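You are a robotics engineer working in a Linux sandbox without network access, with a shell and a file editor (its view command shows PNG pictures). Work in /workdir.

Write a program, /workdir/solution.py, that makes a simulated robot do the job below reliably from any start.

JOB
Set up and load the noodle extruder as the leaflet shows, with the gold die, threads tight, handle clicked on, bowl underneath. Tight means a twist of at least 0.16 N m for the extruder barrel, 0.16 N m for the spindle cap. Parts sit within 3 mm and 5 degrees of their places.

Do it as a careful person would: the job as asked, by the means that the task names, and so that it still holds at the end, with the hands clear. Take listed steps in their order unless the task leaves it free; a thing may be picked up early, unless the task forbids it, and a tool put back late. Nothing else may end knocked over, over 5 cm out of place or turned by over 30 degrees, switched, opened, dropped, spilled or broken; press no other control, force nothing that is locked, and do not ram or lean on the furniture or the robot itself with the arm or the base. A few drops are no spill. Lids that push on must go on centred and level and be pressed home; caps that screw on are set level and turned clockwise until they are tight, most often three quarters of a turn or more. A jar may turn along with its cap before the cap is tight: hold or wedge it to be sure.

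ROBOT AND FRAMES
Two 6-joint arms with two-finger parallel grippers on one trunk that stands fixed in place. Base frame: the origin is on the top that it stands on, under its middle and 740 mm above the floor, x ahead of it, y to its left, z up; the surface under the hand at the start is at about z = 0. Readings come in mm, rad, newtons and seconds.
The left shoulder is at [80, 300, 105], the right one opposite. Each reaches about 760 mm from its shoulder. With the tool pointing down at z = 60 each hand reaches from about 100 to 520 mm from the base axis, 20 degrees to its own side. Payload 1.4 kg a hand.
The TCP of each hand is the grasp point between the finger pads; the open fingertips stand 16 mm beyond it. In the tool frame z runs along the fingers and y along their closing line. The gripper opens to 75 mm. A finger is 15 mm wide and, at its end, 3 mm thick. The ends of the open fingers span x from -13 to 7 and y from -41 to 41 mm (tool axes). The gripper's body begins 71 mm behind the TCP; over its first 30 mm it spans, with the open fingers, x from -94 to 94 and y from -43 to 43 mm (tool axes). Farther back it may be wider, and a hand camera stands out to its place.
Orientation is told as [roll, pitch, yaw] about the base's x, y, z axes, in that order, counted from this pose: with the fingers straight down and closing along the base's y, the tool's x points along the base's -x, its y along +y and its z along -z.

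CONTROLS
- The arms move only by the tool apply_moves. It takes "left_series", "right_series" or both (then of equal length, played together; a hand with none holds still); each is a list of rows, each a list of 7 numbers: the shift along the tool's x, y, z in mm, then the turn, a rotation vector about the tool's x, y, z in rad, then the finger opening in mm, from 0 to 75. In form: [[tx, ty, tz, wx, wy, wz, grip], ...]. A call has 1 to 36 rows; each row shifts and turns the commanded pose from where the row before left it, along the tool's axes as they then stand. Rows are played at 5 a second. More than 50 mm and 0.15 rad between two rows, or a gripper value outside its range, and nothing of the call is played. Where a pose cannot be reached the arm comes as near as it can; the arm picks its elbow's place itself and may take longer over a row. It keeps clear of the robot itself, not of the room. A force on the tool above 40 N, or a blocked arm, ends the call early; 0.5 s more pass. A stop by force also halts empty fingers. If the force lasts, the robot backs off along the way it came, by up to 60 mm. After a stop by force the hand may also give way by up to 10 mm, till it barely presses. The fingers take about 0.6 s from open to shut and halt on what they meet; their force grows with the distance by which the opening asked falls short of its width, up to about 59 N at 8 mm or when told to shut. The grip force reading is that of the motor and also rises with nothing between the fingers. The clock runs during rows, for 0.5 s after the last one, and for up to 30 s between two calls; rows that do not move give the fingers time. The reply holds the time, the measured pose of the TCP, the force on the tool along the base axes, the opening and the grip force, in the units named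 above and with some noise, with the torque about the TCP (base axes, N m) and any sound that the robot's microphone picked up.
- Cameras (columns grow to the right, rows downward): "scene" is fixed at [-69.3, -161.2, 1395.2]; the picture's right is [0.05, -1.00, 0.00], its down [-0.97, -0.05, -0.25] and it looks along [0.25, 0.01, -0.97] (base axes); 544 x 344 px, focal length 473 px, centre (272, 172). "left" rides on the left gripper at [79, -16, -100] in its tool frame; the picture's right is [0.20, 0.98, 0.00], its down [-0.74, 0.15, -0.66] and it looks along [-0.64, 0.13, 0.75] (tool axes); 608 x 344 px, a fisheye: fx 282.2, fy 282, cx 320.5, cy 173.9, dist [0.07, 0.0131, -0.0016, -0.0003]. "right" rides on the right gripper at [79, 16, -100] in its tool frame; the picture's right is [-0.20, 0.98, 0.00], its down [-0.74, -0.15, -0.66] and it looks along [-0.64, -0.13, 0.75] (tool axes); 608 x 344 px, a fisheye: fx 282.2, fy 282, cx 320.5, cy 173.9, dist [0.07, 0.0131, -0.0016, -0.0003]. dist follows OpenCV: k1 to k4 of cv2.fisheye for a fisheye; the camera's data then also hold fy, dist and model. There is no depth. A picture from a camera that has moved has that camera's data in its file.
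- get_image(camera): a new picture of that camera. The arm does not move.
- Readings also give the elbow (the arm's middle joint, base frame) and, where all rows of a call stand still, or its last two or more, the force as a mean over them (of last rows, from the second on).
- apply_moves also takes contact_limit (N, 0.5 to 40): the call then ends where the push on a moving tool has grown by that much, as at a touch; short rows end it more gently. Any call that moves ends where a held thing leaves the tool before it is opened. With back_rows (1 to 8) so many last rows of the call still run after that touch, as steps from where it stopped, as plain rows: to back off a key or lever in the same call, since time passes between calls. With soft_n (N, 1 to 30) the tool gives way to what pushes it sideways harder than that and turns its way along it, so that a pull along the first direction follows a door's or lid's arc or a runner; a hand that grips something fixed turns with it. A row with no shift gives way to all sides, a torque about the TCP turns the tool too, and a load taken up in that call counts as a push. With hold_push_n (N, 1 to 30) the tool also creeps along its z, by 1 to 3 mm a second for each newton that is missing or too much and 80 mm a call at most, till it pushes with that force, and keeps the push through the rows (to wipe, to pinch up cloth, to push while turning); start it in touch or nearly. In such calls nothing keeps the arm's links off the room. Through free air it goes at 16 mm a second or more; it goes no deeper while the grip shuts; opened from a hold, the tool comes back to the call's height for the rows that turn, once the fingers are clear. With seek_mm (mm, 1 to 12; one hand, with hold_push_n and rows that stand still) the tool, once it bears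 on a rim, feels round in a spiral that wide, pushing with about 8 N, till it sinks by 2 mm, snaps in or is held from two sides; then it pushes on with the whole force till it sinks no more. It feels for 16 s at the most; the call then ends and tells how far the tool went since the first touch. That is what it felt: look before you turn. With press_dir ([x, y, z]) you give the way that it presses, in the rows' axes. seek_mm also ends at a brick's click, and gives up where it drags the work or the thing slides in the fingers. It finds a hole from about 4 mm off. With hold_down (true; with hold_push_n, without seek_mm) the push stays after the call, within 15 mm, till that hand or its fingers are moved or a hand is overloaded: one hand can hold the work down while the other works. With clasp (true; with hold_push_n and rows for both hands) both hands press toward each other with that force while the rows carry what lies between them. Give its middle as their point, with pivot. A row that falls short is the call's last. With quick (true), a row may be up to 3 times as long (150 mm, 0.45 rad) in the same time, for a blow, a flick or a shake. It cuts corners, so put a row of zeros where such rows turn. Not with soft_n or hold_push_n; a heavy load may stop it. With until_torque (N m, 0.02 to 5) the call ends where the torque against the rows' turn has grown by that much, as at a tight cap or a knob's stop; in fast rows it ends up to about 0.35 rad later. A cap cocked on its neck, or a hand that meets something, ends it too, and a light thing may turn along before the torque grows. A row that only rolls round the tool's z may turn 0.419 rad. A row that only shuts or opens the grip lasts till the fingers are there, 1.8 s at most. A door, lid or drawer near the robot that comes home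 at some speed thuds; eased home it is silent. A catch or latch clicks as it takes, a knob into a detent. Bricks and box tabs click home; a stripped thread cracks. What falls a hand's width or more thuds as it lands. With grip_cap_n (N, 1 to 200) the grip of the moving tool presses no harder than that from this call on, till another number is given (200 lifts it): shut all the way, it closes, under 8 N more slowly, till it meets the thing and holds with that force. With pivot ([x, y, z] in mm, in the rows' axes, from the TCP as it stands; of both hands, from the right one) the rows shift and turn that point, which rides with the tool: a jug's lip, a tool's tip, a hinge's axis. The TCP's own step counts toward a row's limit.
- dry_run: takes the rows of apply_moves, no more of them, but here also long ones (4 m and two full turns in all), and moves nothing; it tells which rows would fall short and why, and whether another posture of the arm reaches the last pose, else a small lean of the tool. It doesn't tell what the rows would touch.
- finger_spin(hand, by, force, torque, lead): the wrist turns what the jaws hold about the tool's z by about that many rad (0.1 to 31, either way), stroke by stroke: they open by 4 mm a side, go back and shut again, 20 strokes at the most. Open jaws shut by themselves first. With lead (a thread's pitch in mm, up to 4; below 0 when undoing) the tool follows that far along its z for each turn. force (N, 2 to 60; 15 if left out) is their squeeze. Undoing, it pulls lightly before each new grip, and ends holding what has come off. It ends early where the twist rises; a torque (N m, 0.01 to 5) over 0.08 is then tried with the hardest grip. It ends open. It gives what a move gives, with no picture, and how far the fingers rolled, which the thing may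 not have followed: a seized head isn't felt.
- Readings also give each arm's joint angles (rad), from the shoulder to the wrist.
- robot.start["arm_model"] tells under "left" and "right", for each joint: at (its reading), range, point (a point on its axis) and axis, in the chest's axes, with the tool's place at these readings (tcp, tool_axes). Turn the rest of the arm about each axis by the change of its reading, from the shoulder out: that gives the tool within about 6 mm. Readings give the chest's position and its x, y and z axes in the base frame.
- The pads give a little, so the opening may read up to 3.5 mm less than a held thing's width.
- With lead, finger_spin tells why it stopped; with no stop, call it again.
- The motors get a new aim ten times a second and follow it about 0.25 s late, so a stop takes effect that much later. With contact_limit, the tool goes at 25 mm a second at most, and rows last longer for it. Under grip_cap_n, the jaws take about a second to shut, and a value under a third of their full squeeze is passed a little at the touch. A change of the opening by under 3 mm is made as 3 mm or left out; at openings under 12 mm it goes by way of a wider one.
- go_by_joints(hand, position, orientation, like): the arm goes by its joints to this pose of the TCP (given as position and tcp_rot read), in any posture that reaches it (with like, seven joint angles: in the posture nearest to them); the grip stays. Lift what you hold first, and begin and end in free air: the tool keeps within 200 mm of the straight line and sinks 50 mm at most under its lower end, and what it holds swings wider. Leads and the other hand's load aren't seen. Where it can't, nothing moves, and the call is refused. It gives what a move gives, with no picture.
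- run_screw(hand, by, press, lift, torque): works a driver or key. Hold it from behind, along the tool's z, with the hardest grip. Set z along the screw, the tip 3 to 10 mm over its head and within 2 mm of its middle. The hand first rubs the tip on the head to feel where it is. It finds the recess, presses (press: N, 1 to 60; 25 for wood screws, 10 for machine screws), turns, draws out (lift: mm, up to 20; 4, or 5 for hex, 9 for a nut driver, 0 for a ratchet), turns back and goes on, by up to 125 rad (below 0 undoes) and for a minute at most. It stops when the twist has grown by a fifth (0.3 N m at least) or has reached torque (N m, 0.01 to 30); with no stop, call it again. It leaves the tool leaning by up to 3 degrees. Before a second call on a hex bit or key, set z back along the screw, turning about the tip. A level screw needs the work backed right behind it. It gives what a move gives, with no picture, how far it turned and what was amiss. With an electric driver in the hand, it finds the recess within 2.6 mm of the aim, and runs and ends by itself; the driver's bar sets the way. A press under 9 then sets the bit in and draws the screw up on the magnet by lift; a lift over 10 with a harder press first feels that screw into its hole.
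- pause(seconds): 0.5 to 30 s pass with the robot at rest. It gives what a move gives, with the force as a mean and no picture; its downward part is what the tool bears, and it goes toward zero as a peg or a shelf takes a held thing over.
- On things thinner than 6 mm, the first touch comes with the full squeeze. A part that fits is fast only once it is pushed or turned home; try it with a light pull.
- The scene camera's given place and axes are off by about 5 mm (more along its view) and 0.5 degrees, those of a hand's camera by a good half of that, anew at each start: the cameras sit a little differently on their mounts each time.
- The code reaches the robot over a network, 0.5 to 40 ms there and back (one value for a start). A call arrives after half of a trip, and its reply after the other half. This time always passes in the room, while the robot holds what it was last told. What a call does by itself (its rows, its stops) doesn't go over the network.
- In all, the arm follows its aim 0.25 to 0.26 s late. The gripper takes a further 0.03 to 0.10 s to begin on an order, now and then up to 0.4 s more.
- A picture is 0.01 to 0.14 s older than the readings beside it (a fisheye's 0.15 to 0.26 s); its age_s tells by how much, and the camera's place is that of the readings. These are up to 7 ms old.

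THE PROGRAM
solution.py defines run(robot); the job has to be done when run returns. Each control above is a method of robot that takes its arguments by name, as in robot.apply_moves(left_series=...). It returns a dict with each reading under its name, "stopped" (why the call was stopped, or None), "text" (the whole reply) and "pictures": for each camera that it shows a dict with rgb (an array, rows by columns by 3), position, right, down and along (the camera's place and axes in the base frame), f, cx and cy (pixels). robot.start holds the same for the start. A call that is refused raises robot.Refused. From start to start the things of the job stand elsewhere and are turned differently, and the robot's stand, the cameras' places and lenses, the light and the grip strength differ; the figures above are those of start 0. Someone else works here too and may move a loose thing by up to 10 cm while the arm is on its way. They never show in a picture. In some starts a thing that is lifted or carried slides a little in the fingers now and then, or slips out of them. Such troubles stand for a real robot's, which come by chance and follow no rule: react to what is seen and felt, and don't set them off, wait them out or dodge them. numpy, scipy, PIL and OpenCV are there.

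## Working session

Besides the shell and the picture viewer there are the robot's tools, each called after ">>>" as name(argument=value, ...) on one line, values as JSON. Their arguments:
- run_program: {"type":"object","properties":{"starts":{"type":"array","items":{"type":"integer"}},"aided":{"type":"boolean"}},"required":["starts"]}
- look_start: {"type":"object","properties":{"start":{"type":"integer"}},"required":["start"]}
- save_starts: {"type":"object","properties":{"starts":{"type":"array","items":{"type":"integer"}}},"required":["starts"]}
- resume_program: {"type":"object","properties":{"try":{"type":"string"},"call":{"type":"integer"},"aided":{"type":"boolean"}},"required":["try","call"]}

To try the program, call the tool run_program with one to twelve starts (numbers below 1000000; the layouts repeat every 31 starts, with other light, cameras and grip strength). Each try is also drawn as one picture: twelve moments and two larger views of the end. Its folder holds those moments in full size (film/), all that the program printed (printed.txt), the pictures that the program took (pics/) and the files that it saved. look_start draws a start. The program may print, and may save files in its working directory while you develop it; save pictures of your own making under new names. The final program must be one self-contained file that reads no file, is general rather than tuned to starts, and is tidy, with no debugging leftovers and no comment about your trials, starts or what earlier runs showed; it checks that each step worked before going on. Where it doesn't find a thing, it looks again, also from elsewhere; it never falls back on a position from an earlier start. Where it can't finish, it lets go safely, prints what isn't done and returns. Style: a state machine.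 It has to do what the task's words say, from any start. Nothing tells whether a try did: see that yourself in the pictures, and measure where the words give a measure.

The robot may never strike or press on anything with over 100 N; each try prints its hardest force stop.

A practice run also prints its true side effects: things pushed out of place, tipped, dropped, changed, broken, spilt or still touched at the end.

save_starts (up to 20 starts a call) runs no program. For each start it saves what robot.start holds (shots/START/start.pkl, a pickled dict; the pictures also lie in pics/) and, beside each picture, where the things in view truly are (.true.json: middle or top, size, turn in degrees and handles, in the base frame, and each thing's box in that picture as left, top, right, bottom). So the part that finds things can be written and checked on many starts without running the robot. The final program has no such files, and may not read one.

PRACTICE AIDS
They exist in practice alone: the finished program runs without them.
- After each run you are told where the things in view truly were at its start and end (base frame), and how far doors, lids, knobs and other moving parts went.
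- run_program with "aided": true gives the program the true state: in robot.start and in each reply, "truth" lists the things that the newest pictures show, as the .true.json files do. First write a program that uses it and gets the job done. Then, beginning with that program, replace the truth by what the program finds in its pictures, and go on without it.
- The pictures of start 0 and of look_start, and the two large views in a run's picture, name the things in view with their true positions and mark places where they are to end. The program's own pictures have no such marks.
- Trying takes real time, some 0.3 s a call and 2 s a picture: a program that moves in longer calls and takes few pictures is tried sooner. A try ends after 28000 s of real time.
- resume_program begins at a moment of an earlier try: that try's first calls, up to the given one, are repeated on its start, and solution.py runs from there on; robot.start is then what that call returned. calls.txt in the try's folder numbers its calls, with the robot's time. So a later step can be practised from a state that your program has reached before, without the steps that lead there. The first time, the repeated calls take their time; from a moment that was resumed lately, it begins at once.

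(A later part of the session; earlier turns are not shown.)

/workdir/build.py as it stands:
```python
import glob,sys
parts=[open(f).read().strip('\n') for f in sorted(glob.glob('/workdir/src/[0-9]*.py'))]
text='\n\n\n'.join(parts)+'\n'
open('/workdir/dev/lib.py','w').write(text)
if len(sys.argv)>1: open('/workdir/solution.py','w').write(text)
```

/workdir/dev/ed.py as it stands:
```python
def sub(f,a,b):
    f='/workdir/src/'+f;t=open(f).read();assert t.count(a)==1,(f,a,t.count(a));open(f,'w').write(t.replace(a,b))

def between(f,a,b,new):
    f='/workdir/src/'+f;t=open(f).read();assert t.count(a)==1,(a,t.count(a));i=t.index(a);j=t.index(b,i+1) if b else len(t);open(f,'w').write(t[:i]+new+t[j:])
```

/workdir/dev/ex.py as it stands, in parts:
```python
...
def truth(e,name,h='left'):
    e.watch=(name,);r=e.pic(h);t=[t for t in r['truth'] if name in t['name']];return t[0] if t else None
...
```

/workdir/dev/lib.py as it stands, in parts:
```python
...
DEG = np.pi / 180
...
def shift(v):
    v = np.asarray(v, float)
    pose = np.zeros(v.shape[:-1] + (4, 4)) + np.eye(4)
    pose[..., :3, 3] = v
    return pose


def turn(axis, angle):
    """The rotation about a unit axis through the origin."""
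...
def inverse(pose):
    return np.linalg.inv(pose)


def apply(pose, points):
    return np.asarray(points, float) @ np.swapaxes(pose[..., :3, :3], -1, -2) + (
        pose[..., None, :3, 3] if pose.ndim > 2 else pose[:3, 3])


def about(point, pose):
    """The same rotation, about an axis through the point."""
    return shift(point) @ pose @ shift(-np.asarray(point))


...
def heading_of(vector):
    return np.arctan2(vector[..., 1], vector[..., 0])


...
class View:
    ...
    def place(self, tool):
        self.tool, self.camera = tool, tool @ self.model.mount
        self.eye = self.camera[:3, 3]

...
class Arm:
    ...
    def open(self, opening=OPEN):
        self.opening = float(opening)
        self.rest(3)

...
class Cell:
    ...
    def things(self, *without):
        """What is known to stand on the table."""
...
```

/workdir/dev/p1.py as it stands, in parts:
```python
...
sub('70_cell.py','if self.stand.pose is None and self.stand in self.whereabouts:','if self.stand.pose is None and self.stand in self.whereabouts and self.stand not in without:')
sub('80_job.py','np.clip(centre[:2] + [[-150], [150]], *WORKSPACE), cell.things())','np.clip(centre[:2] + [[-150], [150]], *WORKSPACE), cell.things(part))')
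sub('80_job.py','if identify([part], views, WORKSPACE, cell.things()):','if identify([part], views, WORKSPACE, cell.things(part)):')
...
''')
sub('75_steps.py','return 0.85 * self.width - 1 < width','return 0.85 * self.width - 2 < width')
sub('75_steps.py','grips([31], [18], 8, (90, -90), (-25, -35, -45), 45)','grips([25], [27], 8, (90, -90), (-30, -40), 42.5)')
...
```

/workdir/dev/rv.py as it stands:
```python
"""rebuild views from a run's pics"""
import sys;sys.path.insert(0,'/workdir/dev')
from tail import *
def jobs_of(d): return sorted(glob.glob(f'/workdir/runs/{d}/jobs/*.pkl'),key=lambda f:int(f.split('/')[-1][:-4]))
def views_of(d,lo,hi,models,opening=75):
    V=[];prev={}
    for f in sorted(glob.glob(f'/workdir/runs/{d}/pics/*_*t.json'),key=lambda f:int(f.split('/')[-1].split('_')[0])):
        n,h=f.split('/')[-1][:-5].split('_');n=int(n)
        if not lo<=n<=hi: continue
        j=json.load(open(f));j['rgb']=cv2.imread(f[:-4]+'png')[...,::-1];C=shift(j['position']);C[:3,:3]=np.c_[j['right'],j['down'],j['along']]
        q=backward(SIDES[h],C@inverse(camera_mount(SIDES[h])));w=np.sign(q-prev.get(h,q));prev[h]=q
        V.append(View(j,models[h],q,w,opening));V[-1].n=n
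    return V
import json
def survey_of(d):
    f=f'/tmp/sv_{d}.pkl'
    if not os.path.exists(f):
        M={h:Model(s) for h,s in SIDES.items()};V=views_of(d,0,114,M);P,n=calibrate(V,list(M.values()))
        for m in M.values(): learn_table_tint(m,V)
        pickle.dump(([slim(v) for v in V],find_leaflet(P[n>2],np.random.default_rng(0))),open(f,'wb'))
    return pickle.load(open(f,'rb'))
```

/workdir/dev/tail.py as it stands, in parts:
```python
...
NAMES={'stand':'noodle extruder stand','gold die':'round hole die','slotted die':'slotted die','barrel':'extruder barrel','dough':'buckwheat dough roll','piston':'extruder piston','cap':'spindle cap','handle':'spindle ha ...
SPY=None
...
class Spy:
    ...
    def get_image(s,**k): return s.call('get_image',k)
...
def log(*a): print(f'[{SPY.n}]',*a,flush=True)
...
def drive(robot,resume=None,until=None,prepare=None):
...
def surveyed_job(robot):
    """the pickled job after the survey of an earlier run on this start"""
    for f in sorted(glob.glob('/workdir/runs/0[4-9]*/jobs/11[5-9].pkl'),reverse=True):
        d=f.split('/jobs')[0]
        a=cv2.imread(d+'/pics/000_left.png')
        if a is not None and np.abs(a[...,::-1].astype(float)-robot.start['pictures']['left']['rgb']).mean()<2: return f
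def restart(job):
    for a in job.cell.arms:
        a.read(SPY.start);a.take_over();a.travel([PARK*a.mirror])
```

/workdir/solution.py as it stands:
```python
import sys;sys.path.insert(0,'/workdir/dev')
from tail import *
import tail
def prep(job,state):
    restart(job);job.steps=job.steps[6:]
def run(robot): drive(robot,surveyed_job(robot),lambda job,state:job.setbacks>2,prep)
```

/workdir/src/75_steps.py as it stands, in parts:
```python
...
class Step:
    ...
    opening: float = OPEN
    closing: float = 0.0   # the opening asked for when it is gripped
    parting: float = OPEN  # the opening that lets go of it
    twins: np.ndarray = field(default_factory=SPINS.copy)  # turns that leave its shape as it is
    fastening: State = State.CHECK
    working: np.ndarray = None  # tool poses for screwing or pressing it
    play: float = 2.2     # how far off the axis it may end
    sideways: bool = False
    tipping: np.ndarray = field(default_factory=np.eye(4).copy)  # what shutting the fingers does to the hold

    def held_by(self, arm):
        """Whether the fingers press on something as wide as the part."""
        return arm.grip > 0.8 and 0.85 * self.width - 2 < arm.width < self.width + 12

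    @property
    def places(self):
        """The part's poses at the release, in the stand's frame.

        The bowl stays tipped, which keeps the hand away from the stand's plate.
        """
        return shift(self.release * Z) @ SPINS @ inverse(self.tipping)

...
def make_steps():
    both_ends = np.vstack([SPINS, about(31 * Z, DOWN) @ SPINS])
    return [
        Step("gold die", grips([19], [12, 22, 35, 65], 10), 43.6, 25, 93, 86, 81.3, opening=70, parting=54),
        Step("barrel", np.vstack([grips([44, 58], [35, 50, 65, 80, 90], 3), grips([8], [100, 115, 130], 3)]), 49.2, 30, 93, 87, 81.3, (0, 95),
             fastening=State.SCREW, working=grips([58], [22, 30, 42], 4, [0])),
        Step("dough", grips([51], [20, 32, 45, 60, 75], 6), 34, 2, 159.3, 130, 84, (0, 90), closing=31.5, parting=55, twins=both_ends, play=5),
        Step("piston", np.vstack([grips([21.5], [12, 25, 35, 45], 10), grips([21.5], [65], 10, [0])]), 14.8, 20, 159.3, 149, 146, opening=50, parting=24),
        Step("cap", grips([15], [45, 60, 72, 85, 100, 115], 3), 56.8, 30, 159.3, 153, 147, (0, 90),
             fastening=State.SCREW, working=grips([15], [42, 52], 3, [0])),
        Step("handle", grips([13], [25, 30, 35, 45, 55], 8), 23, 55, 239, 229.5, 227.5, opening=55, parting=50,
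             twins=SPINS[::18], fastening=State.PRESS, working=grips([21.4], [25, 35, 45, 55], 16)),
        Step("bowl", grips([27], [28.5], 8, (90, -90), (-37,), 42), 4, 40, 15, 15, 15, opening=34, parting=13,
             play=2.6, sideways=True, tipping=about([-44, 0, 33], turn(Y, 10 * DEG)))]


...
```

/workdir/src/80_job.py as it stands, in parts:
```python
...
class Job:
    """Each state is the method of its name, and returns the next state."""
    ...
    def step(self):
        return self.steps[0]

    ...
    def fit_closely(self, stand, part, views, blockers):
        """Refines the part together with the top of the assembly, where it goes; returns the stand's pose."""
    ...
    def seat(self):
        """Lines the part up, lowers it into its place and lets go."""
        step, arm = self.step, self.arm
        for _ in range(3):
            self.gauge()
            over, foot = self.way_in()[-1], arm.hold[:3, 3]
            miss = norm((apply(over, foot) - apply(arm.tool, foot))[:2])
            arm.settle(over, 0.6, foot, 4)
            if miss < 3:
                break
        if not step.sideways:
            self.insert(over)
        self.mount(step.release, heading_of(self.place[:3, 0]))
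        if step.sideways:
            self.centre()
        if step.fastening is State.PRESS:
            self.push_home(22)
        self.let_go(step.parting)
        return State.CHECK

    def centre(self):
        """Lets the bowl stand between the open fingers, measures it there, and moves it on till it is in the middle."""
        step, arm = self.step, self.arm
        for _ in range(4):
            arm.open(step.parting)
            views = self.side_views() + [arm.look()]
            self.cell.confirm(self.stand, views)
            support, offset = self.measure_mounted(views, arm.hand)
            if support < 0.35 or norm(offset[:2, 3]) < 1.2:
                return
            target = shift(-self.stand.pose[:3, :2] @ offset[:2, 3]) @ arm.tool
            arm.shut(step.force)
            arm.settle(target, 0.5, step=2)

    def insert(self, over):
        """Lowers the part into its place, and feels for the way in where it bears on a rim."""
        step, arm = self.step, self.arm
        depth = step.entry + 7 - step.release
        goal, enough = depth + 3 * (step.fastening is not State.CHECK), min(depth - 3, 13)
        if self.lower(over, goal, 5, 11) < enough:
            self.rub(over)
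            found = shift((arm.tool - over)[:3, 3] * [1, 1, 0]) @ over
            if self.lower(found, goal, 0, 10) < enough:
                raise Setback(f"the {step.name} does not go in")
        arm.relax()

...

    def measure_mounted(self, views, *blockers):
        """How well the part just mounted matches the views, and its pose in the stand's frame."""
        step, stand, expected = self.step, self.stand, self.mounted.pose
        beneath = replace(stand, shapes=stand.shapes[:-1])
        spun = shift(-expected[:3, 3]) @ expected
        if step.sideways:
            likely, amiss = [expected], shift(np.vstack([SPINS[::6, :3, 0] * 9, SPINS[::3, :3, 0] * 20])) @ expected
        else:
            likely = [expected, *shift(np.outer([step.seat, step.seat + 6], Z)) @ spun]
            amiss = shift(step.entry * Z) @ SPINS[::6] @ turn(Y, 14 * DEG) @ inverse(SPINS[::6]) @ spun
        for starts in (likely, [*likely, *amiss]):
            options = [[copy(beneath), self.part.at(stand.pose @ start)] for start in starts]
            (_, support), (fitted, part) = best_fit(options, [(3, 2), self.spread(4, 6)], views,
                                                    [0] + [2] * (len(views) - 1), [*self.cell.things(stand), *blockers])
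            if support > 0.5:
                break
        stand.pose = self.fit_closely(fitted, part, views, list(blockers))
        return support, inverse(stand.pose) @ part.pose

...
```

```bash
cd /workdir; for s in 65 69; do echo == $s; grep -vE "fit#|settled|identify" runs/044_start$s/out.txt | sed 's/eyes.*//' | cut -c1-220; done; cat dev/tail.py; cat dev/go.sh
```

```text
== 65
[121] == PICK bowl t=11 real=0 cpu=0
[121]   plan right lean 45 relay False
[131]   shut right 5.0 (0.1, 33.1)
[134] == CARRY bowl t=31 real=24 cpu=1
[146]   CLOSE#7 bowl c [ -0.1 -97.3  69.8] tilt 9.5 true c [ -0.  -97.   69.5] tilt 10 
[150] == SEAT bowl t=75 real=101 cpu=6
[157]   CLOSE#10 bowl c [ 1.1  4.8 43.5] tilt 10.3 true c [ 1.   4.  42.5] tilt 11 
[175]   CLOSE#13 bowl c [-1.3  2.2 42.6] tilt 9.5 true c [-1.   2.  41.5] tilt 10 
[185]   CLOSE#16 bowl c [ 2.3  4.  35.1] tilt 1.2 true c [ 2.   4.  34.5] tilt 0 
[187]   shut right 4.7 (0.1, 33.2)
[206]   CLOSE#19 bowl c [-3.7  1.1 34.3] tilt 0.4 true c [-5.   1.  34.5] tilt 0 
[208]   shut right 2.9 (0.1, 33.5)
[221]   CLOSE#22 bowl c [-2.4  5.4 34.6] tilt 0.5 true c [-4.   6.  34.5] tilt 0 
[223]   shut right 2.5 (0.2, 33.4)
[234]   CLOSE#25 bowl c [ 0.2  3.2 35.2] tilt 1.1 true c [ 0.   3.  34.5] tilt 0 
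[236]   shut right 2.7 (0.0, 33.9)
[242] == CHECK bowl t=212 real=301 cpu=21
[249]   CLOSE#28 bowl c [-2.1  4.1 34.7] tilt 0.1 true c [-2.   4.  34.5] tilt 0 
[257]   CLOSE#31 bowl c [-1.8  3.8 35.2] tilt 0.9 true c [-2.   4.  34.5] tilt 0 
CHECK: the bowl does not sit right
[257] == RECOVER bowl t=257 real=349 cpu=29
[259] == PICK bowl t=260 real=352 cpu=29
[259]   plan left lean 45 relay False
[275]   shut left 2.9 (33.9, 0.0)
[278] == CARRY bowl t=289 real=385 cpu=30
[281] == SEAT bowl t=297 real=399 cpu=31
[289]   CLOSE#38 bowl c [-3.3  6.7 49.4] tilt 11.5 true c [-4.   6.  49.5] tilt 11 
[307]   CLOSE#41 bowl c [-1.1  1.4 41.9] tilt 10.7 true c [-1.   1.  41.5] tilt 11 
[317]   CLOSE#44 bowl c [-2.2  3.1 34.7] tilt 0.2 true c [-2.   3.  34.5] tilt 0 
[319]   shut left 2.5 (33.5, 0.1)
[331]   CLOSE#48 bowl c [-1.7  2.6 36.3] tilt 0.8 true c [-1.   4.  36.5] tilt 3 
[333]   shut left 2.5 (33.7, 0.0)
[352]   CLOSE#52 bowl c [ 0.1  2.  34.4] tilt 0.4 true c [ 1.   2.  34.5] tilt 0 
[354]   shut left 2.7 (33.6, 0.0)
[373]   CLOSE#55 bowl c [ 0.1  0.9 34.6] tilt 0.6 true c [ 1.   1.  34.5] tilt 0 
[375] == CHECK bowl t=456 real=634 cpu=61
[381]   CLOSE#58 bowl c [ 0.3  1.1 34.8] tilt 0.3 true c [ 1.   1.  34.5] tilt 0 
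[381] == FINISH  t=467 real=646 cpu=64
[384] END [] t=484 real=661
== 69
[121] == PICK bowl t=11 real=0 cpu=1
[121]   plan right lean 45 relay False
[131]   shut right 5.2 (0.0, 35.9)
[134] == CARRY bowl t=30 real=24 cpu=1
[146]   CLOSE#7 bowl c [  5.  -98.   73.4] tilt 9.7 true c [  5.2 -97.5  72.5] tilt 10 
[152] == SEAT bowl t=74 real=102 cpu=6
[160]   CLOSE#10 bowl c [-0.1  3.2 40.5] tilt 10.6 true c [-1.1  2.5 40.5] tilt 10 
[172]   CLOSE#13 bowl c [ 0.4  2.7 35.3] tilt 1.3 true c [-1.8  3.8 34.5] tilt 0 
[174]   shut right 4.6 (0.0, 38.2)
[188]   CLOSE#17 bowl c [-3.1  7.3 35.3] tilt 0.9 true c [-4.9  7.7 34.5] tilt 0 
[190]   shut right 2.3 (0.0, 36.6)
[209]   CLOSE#21 bowl c [-4.4  5.5 35.6] tilt 0.7 true c [-5.1  6.7 34.5] tilt 0 
[211]   shut right 2.0 (0.0, 36.2)
[226]   CLOSE#24 bowl c [ 2.9  5.5 35.7] tilt 0.3 true c [ 2.1  6.8 34.5] tilt 0 
[228]   shut right 0.0 (0.2, 11.4)
[235] == CHECK bowl t=223 real=306 cpu=39
[241]   CLOSE#27 bowl c [ 2.1  7.1 34.3] tilt 0.2 true c [ 2.1  6.8 34.5] tilt 0 
[248]   CLOSE#31 bowl c [ 2.8  7.5 34.4] tilt 0.4 true c [ 2.1  6.8 34.5] tilt 0 
CHECK: the bowl does not sit right
[248] == RECOVER bowl t=260 real=359 cpu=56
[250] == PICK bowl t=274 real=368 cpu=56
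[250]   plan left lean 45 relay False
[262]   shut left 4.9 (36.4, 0.1)
[265] == CARRY bowl t=304 real=401 cpu=60
[269] == SEAT bowl t=317 real=425 cpu=61
[277]   CLOSE#42 bowl c [-0.6  6.4 48.2] tilt 10.3 true c [-1.3  5.7 47.5] tilt 11 
[290]   CLOSE#47 bowl c [-1.1 -2.  43.1] tilt 12.4 true c [-0.9 -0.6 41.5] tilt 11 
[309]   CLOSE#51 bowl c [-0.3 -2.4 35.2] tilt 0.8 true c [-1.7 -3.5 34.5] tilt 0 
[311]   shut left 4.9 (35.6, 0.1)
[330]   CLOSE#55 bowl c [-1.3 -1.9 35.1] tilt 0.8 true c [-1.2 -1.6 34.5] tilt 0 
[332]   shut left 4.9 (36.3, 0.0)
[350]   CLOSE#59 bowl c [ 3.3  0.1 35. ] tilt 0.5 true c [ 1.  -1.1 35.5] tilt 0 
[352] == CHECK bowl t=477 real=696 cpu=105
[359]   CLOSE#62 bowl c [ 1.7 -0.2 34.5] tilt 0.2 true c [ 1.  -1.1 34.5] tilt 0 
[359] == FINISH  t=498 real=717 cpu=108
[362] END [] t=521 real=735
"""Development wrapper: logs, keeps views and job states."""
import re,sys,os,time,pickle,glob,traceback,io
os.environ['OMP_NUM_THREADS']=os.environ['OPENBLAS_NUM_THREADS']='1'
sys.path.insert(0,'/workdir/dev')
import lib
from lib import *
cv2.setNumThreads(1);np.set_printoptions(precision=2,suppress=True,linewidth=200)
NAMES={'stand':'noodle extruder stand','gold die':'round hole die','slotted die':'slotted die','barrel':'extruder barrel','dough':'buckwheat dough roll','piston':'extruder piston','cap':'spindle cap','handle':'spindle handle','bowl':'blue noodle bowl'}
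SPY=None
def the_spy(): return SPY
class Spy:
    def __init__(s,r): s.r=r;s.start=r.start;s.Refused=r.Refused;s.n=0;s.truth={};s.t=0;s.fmax=0;s.lines=set()
    def __reduce__(s): return the_spy,()
    def call(s,name,k):
        s.n+=1
        try: r=getattr(s.r,name)(**k)
        except s.Refused as e: log('  REFUSED',name,e);raise
        for l in r['text'].split('\n'):
            key=re.sub(r'[-\d.]+','',l)
            if key not in s.lines and len(s.lines)<150: s.lines.add(key);not l.startswith(('left_','right_','chest','time','taken')) and 'joints allow' not in l and log('  TEXT',l[:300])
        s.t=r.get('time',s.t)
        for t in r.get('truth') or []:
            old=s.truth.get(t['name'])
            if old and t['centre'][2]>0 and t['name'] not in s.own and norm(np.array(old['centre'])-t['centre'])>3: log('  TRUTH moved',t['name'],old['centre'],'->',t['centre'],old.get('yaw'),t.get('yaw'))
            s.truth[t['name']]=t
        s.grip=(r.get('left_grip_force'),r.get('right_grip_force'))
        if r.get('stopped'): log('  STOP',r['stopped'],r['left_torque'],r['right_torque'])
        if 'heard' in r['text']: log('  heard',r['text'].partition('heard')[2].partition('\n')[0])
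        return r
    own=()
    def get_image(s,**k): return s.call('get_image',k)
    def apply_moves(s,**k): return s.call('apply_moves',k)
    def go_by_joints(s,**k): return s.call('go_by_joints',k)
def log(*a): print(f'[{SPY.n}]',*a,flush=True)
def slim(v):
    v=copy(v)
    for k in('lab','tint','free'): v.__dict__.pop(k,0)
    v.grains={};return v
def true_offset(name):
    a,b=SPY.truth.get(NAMES[name]),SPY.truth.get(NAMES['stand'])
    if not(a and b): return ''
    S=shift(b['centre'])@turn(Z,b['yaw']*DEG)@shift([0,5,-46.5]);return f"true c {apply(inverse(S),a['centre']).round(1)} tilt {a['tilt']}"
MID={'gold die':11,'barrel':39,'dough':31,'piston':12,'cap':46,'handle':11,'bowl':18.5}
def wrap(obj,name,after):
    f=getattr(obj,name)
    def g(*a,**k):
        r=f(*a,**k);after(r,*a,**k);return r
    setattr(obj,name,g)
COUNT=[0];FITS=[]
def keep(parts,views,blockers):
    COUNT[0]+=1;pickle.dump(([replace(p,shapes=list(p.shapes)) for p in parts],[slim(v) for v in views],blockers),open(f'fits/{COUNT[0]}.pkl','wb'));return COUNT[0]
def best_fit_logged(options,spreads,views,slacks,blockers,f=lib.best_fit):
    before=[p.pose for p in options[0]];r=f(options,spreads,views,slacks,blockers)
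    log(f'  fit#{keep(r[1],views,blockers)} n{len(options)}',*(f'{p.name} {s:.2f} d{misfit(p.pose,b,p.middle)[:3].round(1)} r{norm(misfit(p.pose,b,p.middle)[3:])/DEG:.1f}' for s,p,b in zip(*r,before)));return r
def on_close(r,job,stand,part,views,blockers):
    o=inverse(r)@part.pose
    log(f'  CLOSE#{keep([stand.at(r),part],views,blockers)} {part.name} c {apply(o,MID[part.name]*Z).round(1)} tilt {tilt_of(o)/DEG:.1f}',true_offset(part.name),'eyes',*[apply(inverse(r),v.eye).round().astype(int) for v in views])
def on_lower(r,job,tool,depth,*a):
    log(f'  lower {r:.1f}/{depth:.1f} off',misfit(job.arm.tool,tool,tool[:3,3])[:2].round(1),'F',job.arm.force)
def install():
    lib.best_fit=best_fit_logged;wrap(Job,'fit_closely',on_close);wrap(Job,'lower',on_lower)
    wrap(Job,'rub',lambda r,job,over:log('  RUB',(over[:3,3]-job.arm.tool[:3,3]).round(1)))
    wrap(Arm,'open',lambda r,a,o=OPEN:abs(a.width-o)>3 and log('  OPEN',o,a.width))
    wrap(Arm,'shut',lambda r,a,f,o=0:log('  shut',a.name,a.width,SPY.grip))
    wrap(Arm,'settle',lambda r,a,pose,tolerance=1.2,point=(0,0,0),step=10:tolerance<1.3 and log('  settled',misfit(a.tool,pose,apply(pose,point))[:3].round(1)))
    wrap(lib,'identify',lambda r,parts,*a:log('  identify',{p.name:None if p.pose is None else p.middle.round().tolist() for p in parts}))
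    wrap(Planner,'pick',lambda r,p,step:log('  plan',r[0].name,'lean',round(tilt_of(r[1]@DOWN)/DEG),'relay',r[2]))
    wrap(Cell,'viewpoint',lambda r,*a,**k:np.isinf(r[0]) and log('  no viewpoint',a[1].name))
    wrap(Job,'twist',lambda r,job,tools:log('  twist',r,'/',len(tools),'T',job.arm.torque,'F',job.arm.force))
    fo=Arm.follow
    def follow(s,poses,push=(0,0,0),still=1,**k):
        fo(s,poses,push,still,**k)
        if sys._getframe(1).f_code.co_name=='tighten': print(s.torque[2],end=' ')
        if push[2]<-3.5: log('   push',push[2],'F',s.force,'off',(s.tool[:3,3]-poses[-1][:3,3]).round(1))
    Arm.follow=follow
def upgrade(job,robot):
    for k,v in dict(way=0,picked=0).items(): job.__dict__.setdefault(k,v)
    for a in job.cell.arms:
        a.__dict__.setdefault('grip',10)
        if not hasattr(a,'drift'):
            a.drift,a.friction,a.heading=np.zeros(6),np.array([.3,.3,.3,.4,.4,.4])*DEG,np.zeros(6)
            a.probe=[v for v in pickle.load(open(os.path.dirname(RESUME[0])+'/../survey_views.pkl','rb')) if v.model.side==a.side][0];a.probe.model=a.model
RESUME=[None]
def drive(robot,resume=None,until=None,prepare=None):
    global SPY
    sys.stdout=open('out.txt','w');SPY=Spy(robot);install();os.makedirs('fits',exist_ok=True);os.makedirs('jobs',exist_ok=True)
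    if resume:
        RESUME[0]=resume
        job,state,SPY.n,SPY.truth=pickle.load(open(resume,'rb'));fresh={s.name:s for s in make_steps()};job.steps=[fresh[s.name] for s in job.steps];[job.cell.parts[k].__dict__.update({a:b for a,b in p.__dict__.items() if a!='pose'}) for k,p in make_parts().items() if k!='stand'];upgrade(job,robot)
    else: job,state=Job(SPY),State.SURVEY
    if prepare: state=prepare(job,state) or state
    t0=time.time();import cProfile;pr=cProfile.Profile();pr.enable()
    try:
        while state is not State.END:
            name=job.steps[0].name if job.steps else ''
            SPY.own=(NAMES.get(name),)
            log(f'== {state.name} {name} t={SPY.t:.0f} real={time.time()-t0:.0f} cpu={time.process_time():.0f}')
            if job.surveyed:
                if job.views: pickle.dump([slim(v) for v in job.views],open('survey_views.pkl','wb'));job.views=[]
                [setattr(a,'probe',slim(a.probe)) for a in job.cell.arms];pickle.dump((job,state,SPY.n,SPY.truth),open(f'jobs/{SPY.n}.pkl','wb'))
            if until and until(job,state): break
            state=job.advance(state)
    except Exception: traceback.print_exc(file=sys.stdout)
    pr.disable();pr.dump_stats('prof')
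    log('END',[s.name for s in job.steps],f't={SPY.t:.0f} real={time.time()-t0:.0f}')

def surveyed_job(robot):
    """the pickled job after the survey of an earlier run on this start"""
    for f in sorted(glob.glob('/workdir/runs/0[4-9]*/jobs/11[5-9].pkl'),reverse=True):
        d=f.split('/jobs')[0]
        a=cv2.imread(d+'/pics/000_left.png')
        if a is not None and np.abs(a[...,::-1].astype(float)-robot.start['pictures']['left']['rgb']).mean()<2: return f
def restart(job):
    for a in job.cell.arms:
        a.read(SPY.start);a.take_over();a.travel([PARK*a.mirror])
#!/bin/bash
# go.sh [jobfile|-] [until-expression]
cd /workdir; python3 build.py
R=None; [ -n "$1" ] && [ "$1" != - ] && R="'/workdir/runs/$1.pkl'"
cat > solution.py <<F
import sys;sys.path.insert(0,'/workdir/dev')
from tail import drive,State
def run(robot): drive(robot,$R,lambda job,state:${2:-job.setbacks>2})
F
```

```bash
cd /workdir; cat dev/t40.py; cat dev/ed.py; cat src/70_cell.py; cat solution.py
```

```text
from rv import *
for r in sys.argv[1:]:
    for f in jobs_of(r):
        job,state,n,truth=pickle.load(open(f,'rb'))
        if job.steps and job.steps[0].name=='bowl' and state in(State.CARRY,State.SET_DOWN):
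            cell,arm=job.cell,job.arm;step=make_steps()[-1];out=[]
            for deg in (9,11,13):
                step.tipping=about([-44,0,33],turn(Y,deg*DEG));cost,tools=job.planner.on_stand(step,arm,inverse(arm.hold)[None]);w,_,i=np.unravel_index(cost.argmin(),cost.shape)
                q=arm.model.joints(tools[0,i]);out.append((round(cost.min(),1),cell.gaps(arm,q[None],14,False,cell.parts['bowl'])[0,1].round(1) if np.isfinite(q).all() else None))
            print(r,n,out)
def sub(f,a,b):
    f='/workdir/src/'+f;t=open(f).read();assert t.count(a)==1,(f,a,t.count(a));open(f,'w').write(t.replace(a,b))

def between(f,a,b,new):
    f='/workdir/src/'+f;t=open(f).read();assert t.count(a)==1,(a,t.count(a));i=t.index(a);j=t.index(b,i+1) if b else len(t);open(f,'w').write(t[:i]+new+t[j:])
# --------------------------------------------------------- room to move in

# Joint angles of the left arm from which its camera sees its half of the table, all well above it.
SURVEY = np.array([
    [-8, -8, 118, 81, 44, -89], [-4, -34, 128, 75, 48, -101], [-69, -16, 133, 75, 60, -82], [-63, -35, 122, 73, 24, -50],
    [-45, -18, 108, 82, -18, -57], [-83, -31, 117, 81, 16, 63], [48, -17, 111, 81, -8, 2], [12, -26, 116, 78, -2, 27],
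    [-51, -8, 131, -26, 15, 64], [-9, -21, 137, 18, -57, 99], [8, -30, 133, 56, -58, 85], [61, -33, 137, 65, -52, 90],
    [-35, 18, 58, 79, -19, 89], [-58, -3, 95, 72, 21, 70], [44, -6, 98, 79, -39, -43], [81, -29, 121, 78, -19, -69],
    [34, -34, 115, 69, -14, -25]]) * DEG
PARK = np.array([15, -20, 100, 70, 0, 0]) * DEG
UNSURVEYED = fixture("far side", [Box([525, -900, 0], [900, 900, 95]), Box([640, -900, 0], [900, 900, 900])])
CUBE = np.array(list(itertools.product((-1, 1), repeat=3)))
POLE = np.array([[0, 0, 0], [-60, 0, 900.0]])


class Cell:
    """The arms and the things on the table; finds free ways and viewpoints among them."""

    def __init__(self, robot):
        self.arms = [Arm(robot, name) for name in SIDES]
        self.parts, self.table = make_parts(), 0.0
        self.stand = self.parts["stand"]
        self.fixtures, self.whereabouts = [], {}
        self.random = np.random.default_rng(0)

    def partner(self, arm):
        return self.arms[arm is self.arms[0]]

    def things(self, *without):
        """What is known to stand on the table."""
        without += tuple(arm.load for arm in self.arms)
        things = [part for part in [*self.parts.values(), *self.fixtures] if part.pose is not None and part not in without]
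        if self.stand.pose is None and self.stand in self.whereabouts and self.stand not in without:
            last = self.whereabouts[self.stand]
            top = self.stand.at(last).corners[:, 2].max()
            things.append(fixture("stand, somewhere", [Box([-180, -135, 0], [180, 135, top])], last))
        return things

    def lose(self, part, pose):
        """Notes that the part is not at this pose, though probably near it."""
        self.whereabouts[part], part.pose = pose, None

    def confirm(self, part, views, *others):
        """Refines the pose of a thing that stands still; raises Setback if it is not there."""
        if not views:
            return
        blockers = [*self.things(part), *others, *(arm.hand for arm in self.arms)]
        turns = turn(Z, np.array([0] if part.round else [-8, -4, 0, 4, 8]) * DEG)
        lined = max((line_up(part, pose, views, 3, 3) for pose in about(part.middle, turns) @ part.pose), key=first)[1]
        (support,), (fitted,) = best_fit([[part.at(part.pose)], [part.at(lined)]], [(5, 5)], views,
                                         [0] + [2.5] * (len(views) - 1), blockers)
        if support < 0.35:
            self.lose(part, part.pose)
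            raise Setback(f"the {part.name} is not where it was")
        part.pose = fitted.pose

    def gaps(self, arm, q, opening, loaded=True, without=None, partner_at=None):
        """For each set of joint angles: the height over the table, the gap to things, and that to the robot."""
        centres, radii = arm.balls(arm.model.frames(q), opening, loaded)
        height = centres[..., 2] - self.table
        near = np.min([thing.distance(centres) for thing in [*self.things(without), UNSURVEYED]], 0)

        # The controller guards the robot by the readings alone, and wants a wide berth.
        frames, partner = link_frames(arm.side, q), self.partner(arm)
        centres, foot = arm.balls(frames, opening, loaded)[0], np.array([60, 300 * arm.side, 0])
        hand, shoulder, elbow = centres[:, len(LINK_BALLS):], frames[:, None, 1, :3, 3], frames[:, None, 2, :3, 3]
        own = np.minimum(segment_distance(centres, *POLE) - 50, norm(centres) - 88)
        own[:, len(LINK_BALLS):] = np.min([own[:, len(LINK_BALLS):], segment_distance(hand, foot, foot + 60 * Z) - 70,
                                           norm(hand - shoulder) - 65, segment_distance(hand, shoulder, elbow) - 45], 0)
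        for angles in [partner.q] if partner_at is None else partner_at:
            others, sizes = partner.balls(link_frames(partner.side, angles), partner.opening, True)
            own = np.minimum(own, (cdist(centres.reshape(-1, 3), others) - sizes - 60).min(1).reshape(own.shape))
        # Over the shoulder's upright axis, the controller would swing the whole arm round.
        outreach = ((frames[:, 4, :3, 3] - foot) * frames[:, 0, :3, 0]).sum(1)
        own = np.minimum(own, outreach[:, None] - 60 + radii)
        return (np.array([height, near, own]) - radii).min(-1).T

    def detours(self, arm, ends):
        """Random joint angles around and above the straight ways between the two ends, the nearest first."""
        tools, normal = arm.model.tool(ends), self.random.normal
        share, scatter = self.random.uniform(-0.5, 1.5, (120, 1)).clip(0, 1), self.random.uniform(0.2, 1, (120, 1))
        offsets = share * (tools[1] - tools[0])[:3, 3] + scatter * normal([0, 0, 80], [80, 80, 60], (120, 3))
        q = np.vstack([arm.model.joints(shift(offsets) @ tools[0] @ spin(share * rotvec(inverse(tools[0]) @ tools[1]))),
                       ends[0] + share * (ends[1] - ends[0])
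                       + scatter * normal([0, -15, -5, 5, 0, 0], [25, 25, 25, 30, 20, 20], (120, 6)) * DEG,
                       PARK * arm.mirror])
        q = q[joint_room(q) > 2 * DEG]
        return q[np.argsort(joint_distance(q[:, None], ends).sum(1))]

    def route(self, arm, goal, margin):
        """Corners of a way in joint space that keeps the margin, less near its ends; None if none is found.

        A tree of paths grows from either end, till the two meet.
        """
        ends = np.array([arm.q, goal])
        at_ends = self.gaps(arm, ends, arm.opening) - 1.5

        def free(q):
            growth = joint_distance(q[:, None], ends)[..., None] * [0.15, 0.15, 0.02]
            needed = np.minimum((at_ends + growth).min(1), [margin + BOARD, margin, 3])
            return (self.gaps(arm, q, arm.opening) > needed).all(1)

        def reach(a, b):
            way = np.linspace(a, b, int(joint_distance(a, b) / 14) + 3)
            clear = free(way[1:])
            return b if clear.all() else way[int(0.75 * clear.argmin())]

        def grow(tree, target):
            path = min(tree, key=lambda each: joint_distance(each[-1], target))
            tree.append([*path, reach(path[-1], target)])
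            return tree[-1]

        trees, detours = ([[arm.q]], [[goal]]), self.detours(arm, ends)
        for count, target in enumerate([goal, *detours[free(detours)]]):
            one = grow(trees[count % 2], target)
            other = grow(trees[1 - count % 2], one[-1])
            if other[-1] is one[-1]:
                path, corners = (one + other[-2::-1])[::(-1) ** count], []
                while len(path) > 1:
                    path = path[next((i for i in range(len(path) - 1, 1, -1) if reach(path[0], path[i]) is path[i]), 1):]
                    corners.append(path[0])
                return corners
        return None

    def way(self, arm, goal):
        """The route with as wide a berth as there is."""
        routes = (self.route(arm, goal, margin) for margin in (70, 40, 20, 12) if joint_room(goal) > 0)
        return next((corners for corners in routes if corners is not None), None)

    def go(self, arm, goal):
        corners = self.way(arm, goal)
        if corners is None:
            raise Setback(f"no free way for the {arm.name} arm")
        arm.travel(corners)

    def park(self, arm):
        if joint_distance(arm.q, PARK * arm.mirror) > 30:
            self.go(arm, PARK * arm.mirror)

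    def viewpoint(self, arm, target, distance, elevation, unlike=(), partner_at=None):
        """Cost and joint angles of a clear view of the target, as square as may be to those from the eyes in `unlike`."""
        heading, roll, rise, sideways, upward, scale = self.random.uniform(
            [-180, -180, 8, -30, 8, 0.9], [180, 180, 85, 30, 26, 1.8], (12000, 6)).T
        cameras = (shift(target) @ turn(Z, heading * DEG) @ turn(Y, (90 + rise) * DEG) @ turn(Z, roll * DEG)
                   @ shift(-distance * scale[:, None] * Z) @ turn(Y, sideways * DEG) @ turn(X, -upward * DEG))
        q = arm.model.joints(cameras @ inverse(arm.model.mount))
        eyes = cameras[:, :3, 3]
        cost = 1.5 * scale + ((rise - elevation) / 35) ** 2 + joint_distance(q, arm.q) / 3000
        for eye in unlike:
            cost += 2 * (unit(eyes - target) @ unit(eye - target)) ** 2
        order = np.flatnonzero(joint_room(q) > 3 * DEG)
        order = order[np.argsort(cost[order])]
        partner = self.partner(arm)
        others, sizes = partner.balls(partner.model.frames(partner.q if partner_at is None else partner_at[0]), 40, False)
        tall = [thing for thing in self.things() if thing.distance(target) > 30]
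        around = target + np.vstack([CUBE * 25, CUBE * 25, CUBE * [70, 70, 20] - 55 * Z])
        around[:, 2] = np.maximum(around[:, 2], 10)
        options = [(np.inf, np.full(6, np.nan))]
        for batch in np.array_split(order, len(order) // 150 + 1) if len(order) else ():
            for i in batch[(self.gaps(arm, q[batch], arm.opening, partner_at=partner_at) > [60, 50, 8]).all(1)]:
                clear = (segment_distance(others[:, None], eyes[i], around[:8]) > sizes[:, None]).all(0).mean()
                options.append((cost[i] + 4 * (1 - arm.would_see(q[i], around, tall)) + 2 * (1 - clear), q[i]))
            if len(options) > 120:
                break
        return min(options, key=first)

    def look_at(self, arms, target, distance, elevation, unlike=(), partner_at=None):
        """A view of the target by the arm that has the best one, in a list that is empty if none has."""
        for _ in range(3):
            options = [(*self.viewpoint(arm, target, distance, elevation, unlike, partner_at), arm) for arm in arms]
            cost, q, arm = min(options, key=first)
            corners = self.way(arm, q) if np.isfinite(cost) else None
            if corners is not None:
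                arm.travel(corners)
                return [arm.look()]
        return []

    def sweep(self, arm):
        """Views of the arm's half of the table, from other places each time."""
        q = SURVEY * arm.mirror + self.random.uniform(-6, 6, SURVEY.shape) * DEG
        views = []
        for angles in q[(joint_room(q) > 0) & (self.gaps(arm, q, arm.opening) > [60, 30, 8]).all(1)]:
            self.go(arm, angles)
            views.append(arm.look())
        self.park(arm)
        return views
import sys;sys.path.insert(0,'/workdir/dev')
from tail import *
import tail
def prep(job,state):
    restart(job);job.steps=job.steps[6:]
def run(robot): drive(robot,surveyed_job(robot),lambda job,state:job.setbacks>2,prep)
```

```bash
cd /workdir; for s in 62 66 67 69; do echo == $s; grep -E "CLOSE|==|OPEN|CHECK|shut" runs/043_start$s/out.txt | sed 's/eyes.*//' | cut -c1-160 | head -32; done
```

```text
== 62
[121] == PICK bowl t=11 real=0 cpu=1
[131]   shut right 5.5 (0.1, 35.9)
[134] == CARRY bowl t=31 real=27 cpu=4
[148]   CLOSE#11 bowl c [   6.1 -103.2   75.3] tilt 8.9 true c [   6.7 -102.9   74.5] tilt 9 
[153] == SEAT bowl t=86 real=109 cpu=10
[161]   CLOSE#15 bowl c [ 3.3 -0.2 41.7] tilt 9.7 true c [ 3.9 -1.9 41.5] tilt 9 
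[177]   CLOSE#20 bowl c [ 2.2 -6.2 43.1] tilt 8.3 true c [ 3.  -6.9 41.5] tilt 8 
[186] == CHECK bowl t=140 real=199 cpu=19
[193]   CLOSE#24 bowl c [ 1.2 -5.  32.8] tilt 2.8 true c [ 3.  -4.9 34.5] tilt 0 
[201]   CLOSE#27 bowl c [ 2.8 -5.6 35.3] tilt 0.7 true c [ 3.  -4.9 34.5] tilt 0 
CHECK: the bowl does not sit right
[201] == RECOVER bowl t=192 real=252 cpu=29
[203] == PICK bowl t=197 real=255 cpu=29
[216]   shut right 3.2 (0.1, 35.2)
[219] == CARRY bowl t=233 real=294 cpu=33
[222] == SEAT bowl t=245 real=313 cpu=35
[229]   CLOSE#38 bowl c [-0.1 -3.  48.5] tilt 9.5 true c [ 9.  -4.8 47.5] tilt 9 
[237] == CHECK bowl t=268 real=351 cpu=39
[243]   CLOSE#42 bowl c [ 4.2 -1.  35.2] tilt 4.9 true c [ 8.  -3.9 34.5] tilt 0 
[251]   CLOSE#46 bowl c [ 7.8 -3.4 35.2] tilt 0.4 true c [ 8.  -3.9 34.5] tilt 0 
CHECK: the bowl does not sit right
[251] == RECOVER bowl t=310 real=406 cpu=56
[253] == PICK bowl t=320 real=414 cpu=56
[266]   shut right 4.3 (0.1, 35.4)
[269] == CARRY bowl t=352 real=450 cpu=61
[273] == SEAT bowl t=367 real=472 cpu=63
[282]   CLOSE#57 bowl c [ 9.7 -3.6 49.1] tilt 9.7 true c [11.  -3.8 49.5] tilt 10 
[298]   CLOSE#62 bowl c [-3.1 -2.4 42.6] tilt 9.8 true c [-1.  -4.  42.5] tilt 9 
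[314] == CHECK bowl t=438 real=583 cpu=72
[321]   CLOSE#65 bowl c [ 2.5 -1.7 34.8] tilt 0.6 true c [ 2.9 -1.9 34.5] tilt 0 
[328]   CLOSE#68 bowl c [ 1.9 -1.9 35. ] tilt 0.7 true c [ 2.9 -1.9 34.5] tilt 0 
CHECK: the bowl does not sit right
== 66
[121] == PICK bowl t=11 real=0 cpu=1
[131]   shut right 5.9 (0.2, 33.7)
[134] == CARRY bowl t=30 real=25 cpu=3
[147]   CLOSE#8 bowl c [ -3.3 -97.8  73.5] tilt 9.9 true c [ -3.6 -97.5  73.5] tilt 10 
[151] == SEAT bowl t=77 real=94 cpu=7
[159]   CLOSE#13 bowl c [-6.1  2.2 42.7] tilt 9.5 true c [-4.4  0.7 42.5] tilt 9 
[177]   CLOSE#18 bowl c [-5.1 -1.1 42.5] tilt 9.2 true c [-3.1 -3.2 41.5] tilt 9 
[188] == CHECK bowl t=139 real=192 cpu=17
[195]   CLOSE#21 bowl c [-3.4 -3.7 35.7] tilt 2.1 true c [-3.  -5.2 34.5] tilt 0 
[203]   CLOSE#24 bowl c [-3.8 -4.8 35.3] tilt 0.9 true c [-3.  -5.2 34.5] tilt 0 
CHECK: the bowl does not sit right
[203] == RECOVER bowl t=184 real=237 cpu=25
[205] == PICK bowl t=189 real=241 cpu=25
[217]   shut right 3.8 (0.0, 34.6)
[220] == CARRY bowl t=218 real=273 cpu=30
[223] == SEAT bowl t=229 real=290 cpu=31
[231]   CLOSE#35 bowl c [-1.  -5.4 46.9] tilt 7.4 true c [ 1.  -4.9 47.5] tilt 8 
[238] == CHECK bowl t=256 real=332 cpu=36
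[245]   CLOSE#38 bowl c [-0.9 -0.  34.6] tilt 1.7 true c [ 0.7 -0.9 34.5] tilt 0 
[245] == FINISH  t=277 real=353 cpu=39
== 67
[121] == PICK bowl t=11 real=0 cpu=0
[131]   shut right 6.4 (0.0, 44.1)
[134] == CARRY bowl t=31 real=25 cpu=4
[148]   CLOSE#11 bowl c [  7.1 103.   73.7] tilt 9.1 true c [  5.7 103.6  74.5] tilt 10 
[153] == SEAT bowl t=94 real=115 cpu=11
[161]   CLOSE#16 bowl c [ 4.6  0.7 41.9] tilt 11.0 true c [ 3.3 -0.2 42.5] tilt 10 
[172] == CHECK bowl t=128 real=166 cpu=16
[178]   CLOSE#20 bowl c [ 2.4 -1.5 34.9] tilt 0.8 true c [ 2.4 -0.6 34.5] tilt 0 
[185]   CLOSE#24 bowl c [ 2.4 -1.5 35.2] tilt 0.5 true c [ 2.4 -0.6 34.5] tilt 0 
CHECK: the bowl does not sit right
[185] == RECOVER bowl t=170 real=217 cpu=31
[187] == PICK bowl t=179 real=223 cpu=31
[200]   shut right 5.1 (0.0, 46.6)
[203] == CARRY bowl t=209 real=256 cpu=35
[207] == SEAT bowl t=224 real=285 cpu=37
[217]   CLOSE#35 bowl c [11.1 -0.7 49.6] tilt 9.8 true c [ 8.2 -1.2 48.5] tilt 10 
[236]   CLOSE#40 bowl c [-3.1  2.  39.1] tilt 5.3 true c [-4.3  1.8 38.5] tilt 6 
[246] == CHECK bowl t=306 real=441 cpu=49
[253]   CLOSE#43 bowl c [-1.2  0.  34.9] tilt 0.5 true c [-2.5  0.4 34.5] tilt 0 
[253] == FINISH  t=321 real=458 cpu=53
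== 69
[121] == PICK bowl t=11 real=0 cpu=1
[131]   shut right 6.1 (0.1, 47.8)
[134] == CARRY bowl t=30 real=26 cpu=4
[147]   CLOSE#11 bowl c [  -2.3 -102.2   73.7] tilt 8.3 true c [  -0.9 -101.    73.5] tilt 9 
[151] == SEAT bowl t=80 real=101 cpu=10
[159]   CLOSE#16 bowl c [-4.  -0.2 41. ] tilt 10.2 true c [-2.8 -0.1 41.5] tilt 10 
[164] == CHECK bowl t=107 real=142 cpu=15
[170]   CLOSE#20 bowl c [-3.7 -2.9 35.3] tilt 0.5 true c [-4.3 -1.8 34.5] tilt 0 
[178]   CLOSE#24 bowl c [-3.6 -3.  34.8] tilt 0.7 true c [-4.3 -1.8 34.5] tilt 0 
CHECK: the bowl does not sit right
[178] == RECOVER bowl t=150 real=194 cpu=30
[180] == PICK bowl t=160 real=200 cpu=30
[192]   shut left 5.2 (37.1, 0.0)
[195] == CARRY bowl t=184 real=227 cpu=34
[198] == SEAT bowl t=196 real=247 cpu=36
[206]   CLOSE#35 bowl c [ 6.3 15.9 43.1] tilt 9.1 true c [-6.2 -1.3 49.5] tilt 10 
[222]   CLOSE#40 bowl c [-1.  -5.9 41.5] tilt 4.9 true c [-12.6 -21.3  44.5] tilt 14 
[235]   CLOSE#45 bowl c [ 4.9  0.8 38.1] tilt 6.4 true c [-12.1 -15.2  43.5] tilt 14 
[245] == CHECK bowl t=278 real=393 cpu=50
[252]   CLOSE#49 bowl c [-0.5 -9.4 29.1] tilt 13.8 true c [-12.8 -18.1  34.5] tilt 0 
[260]   CLOSE#53 bowl c [-1.6 -6.1 31.5] tilt 18.4 true c [-12.8 -18.1  34.5] tilt 0 
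CHECK: the bowl is not on the stand
[260] == RECOVER bowl t=323 real=451 cpu=66
[262] == FIND bowl t=333 real=458 cpu=66
[391] == RECOVER bowl t=658 real=754 cpu=96
[393] == FIND bowl t=680 real=768 cpu=96
[519] == RECOVER bowl t=989 real=1053 cpu=126
[521] == FIND bowl t=1010 real=1067 cpu=126
[650] == RECOVER bowl t=1334 real=1351 cpu=155
[652] == FIND bowl t=1355 real=1364 cpu=155
```

```bash
cd /workdir/dev; cat > e1.py <<'E'
from ed import *
sub('75_steps.py','''  # what shutting the fingers does to the hold
''','''  # what shutting the fingers does to the hold
    cant: np.ndarray = field(default_factory=np.eye(4).copy)     # its pose when let go, from the pose it then falls into
''')
sub('75_steps.py',"SPINS @ inverse(self.tipping)","SPINS @ self.cant")
sub('75_steps.py','''opening=34, parting=13,
             play=2.6, sideways=True, tipping=about([-44, 0, 33], turn(Y, 10 * DEG)))]''','''opening=34, parting=19,
             play=2.6, sideways=True, tipping=about([-44, 0, 33], turn(Y, 10 * DEG)),
             cant=shift(3 * Z) @ about(-26.4 * X, turn(Y, -10 * DEG)))]''')
sub('80_job.py','''        if step.sideways:
            self.centre()
''','')
between('80_job.py','    def centre(self):','    def insert(self','')
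sub('80_job.py','def measure_mounted(self, views, *blockers):','def measure_mounted(self, views):')
sub('80_job.py','[*self.cell.things(stand), *blockers])','self.cell.things(stand))')
sub('80_job.py','self.fit_closely(fitted, part, views, list(blockers))','self.fit_closely(fitted, part, views, [])')
E
python3 e1.py; cd ..; python3 build.py
cat > solution.py <<'E'
import sys;sys.path.insert(0,'/workdir/dev')
from tail import *
import tail
def prep(job,state):
    restart(job);job.steps=job.steps[6:];job.steps[0].play=0
    lg=Job.let_go
    def where(job,tag):
        tail.SPY.get_image(camera=job.arm.name)
        a,b=tail.SPY.truth.get(NAMES['bowl']),tail.SPY.truth.get(NAMES['stand'])
        S=shift(b['centre'])@turn(Z,b['yaw']*DEG)@shift([0,5,-46.5])@turn(Z,heading_of(job.place[:3,0]))
        log('  WHERE',tag,apply(inverse(S),a['centre']).round(1),a['tilt'],'heading',round(heading_of(job.place[:3,0])/DEG),'F',job.arm.force)
    def let_go(job,opening):
        where(job,'held');job.arm.open(opening);where(job,'open');lg(job,opening);where(job,'gone')
    Job.let_go=let_go
def run(robot): drive(robot,surveyed_job(robot),lambda job,state:job.setbacks>1,prep)
E
```

```text
(no output)
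```

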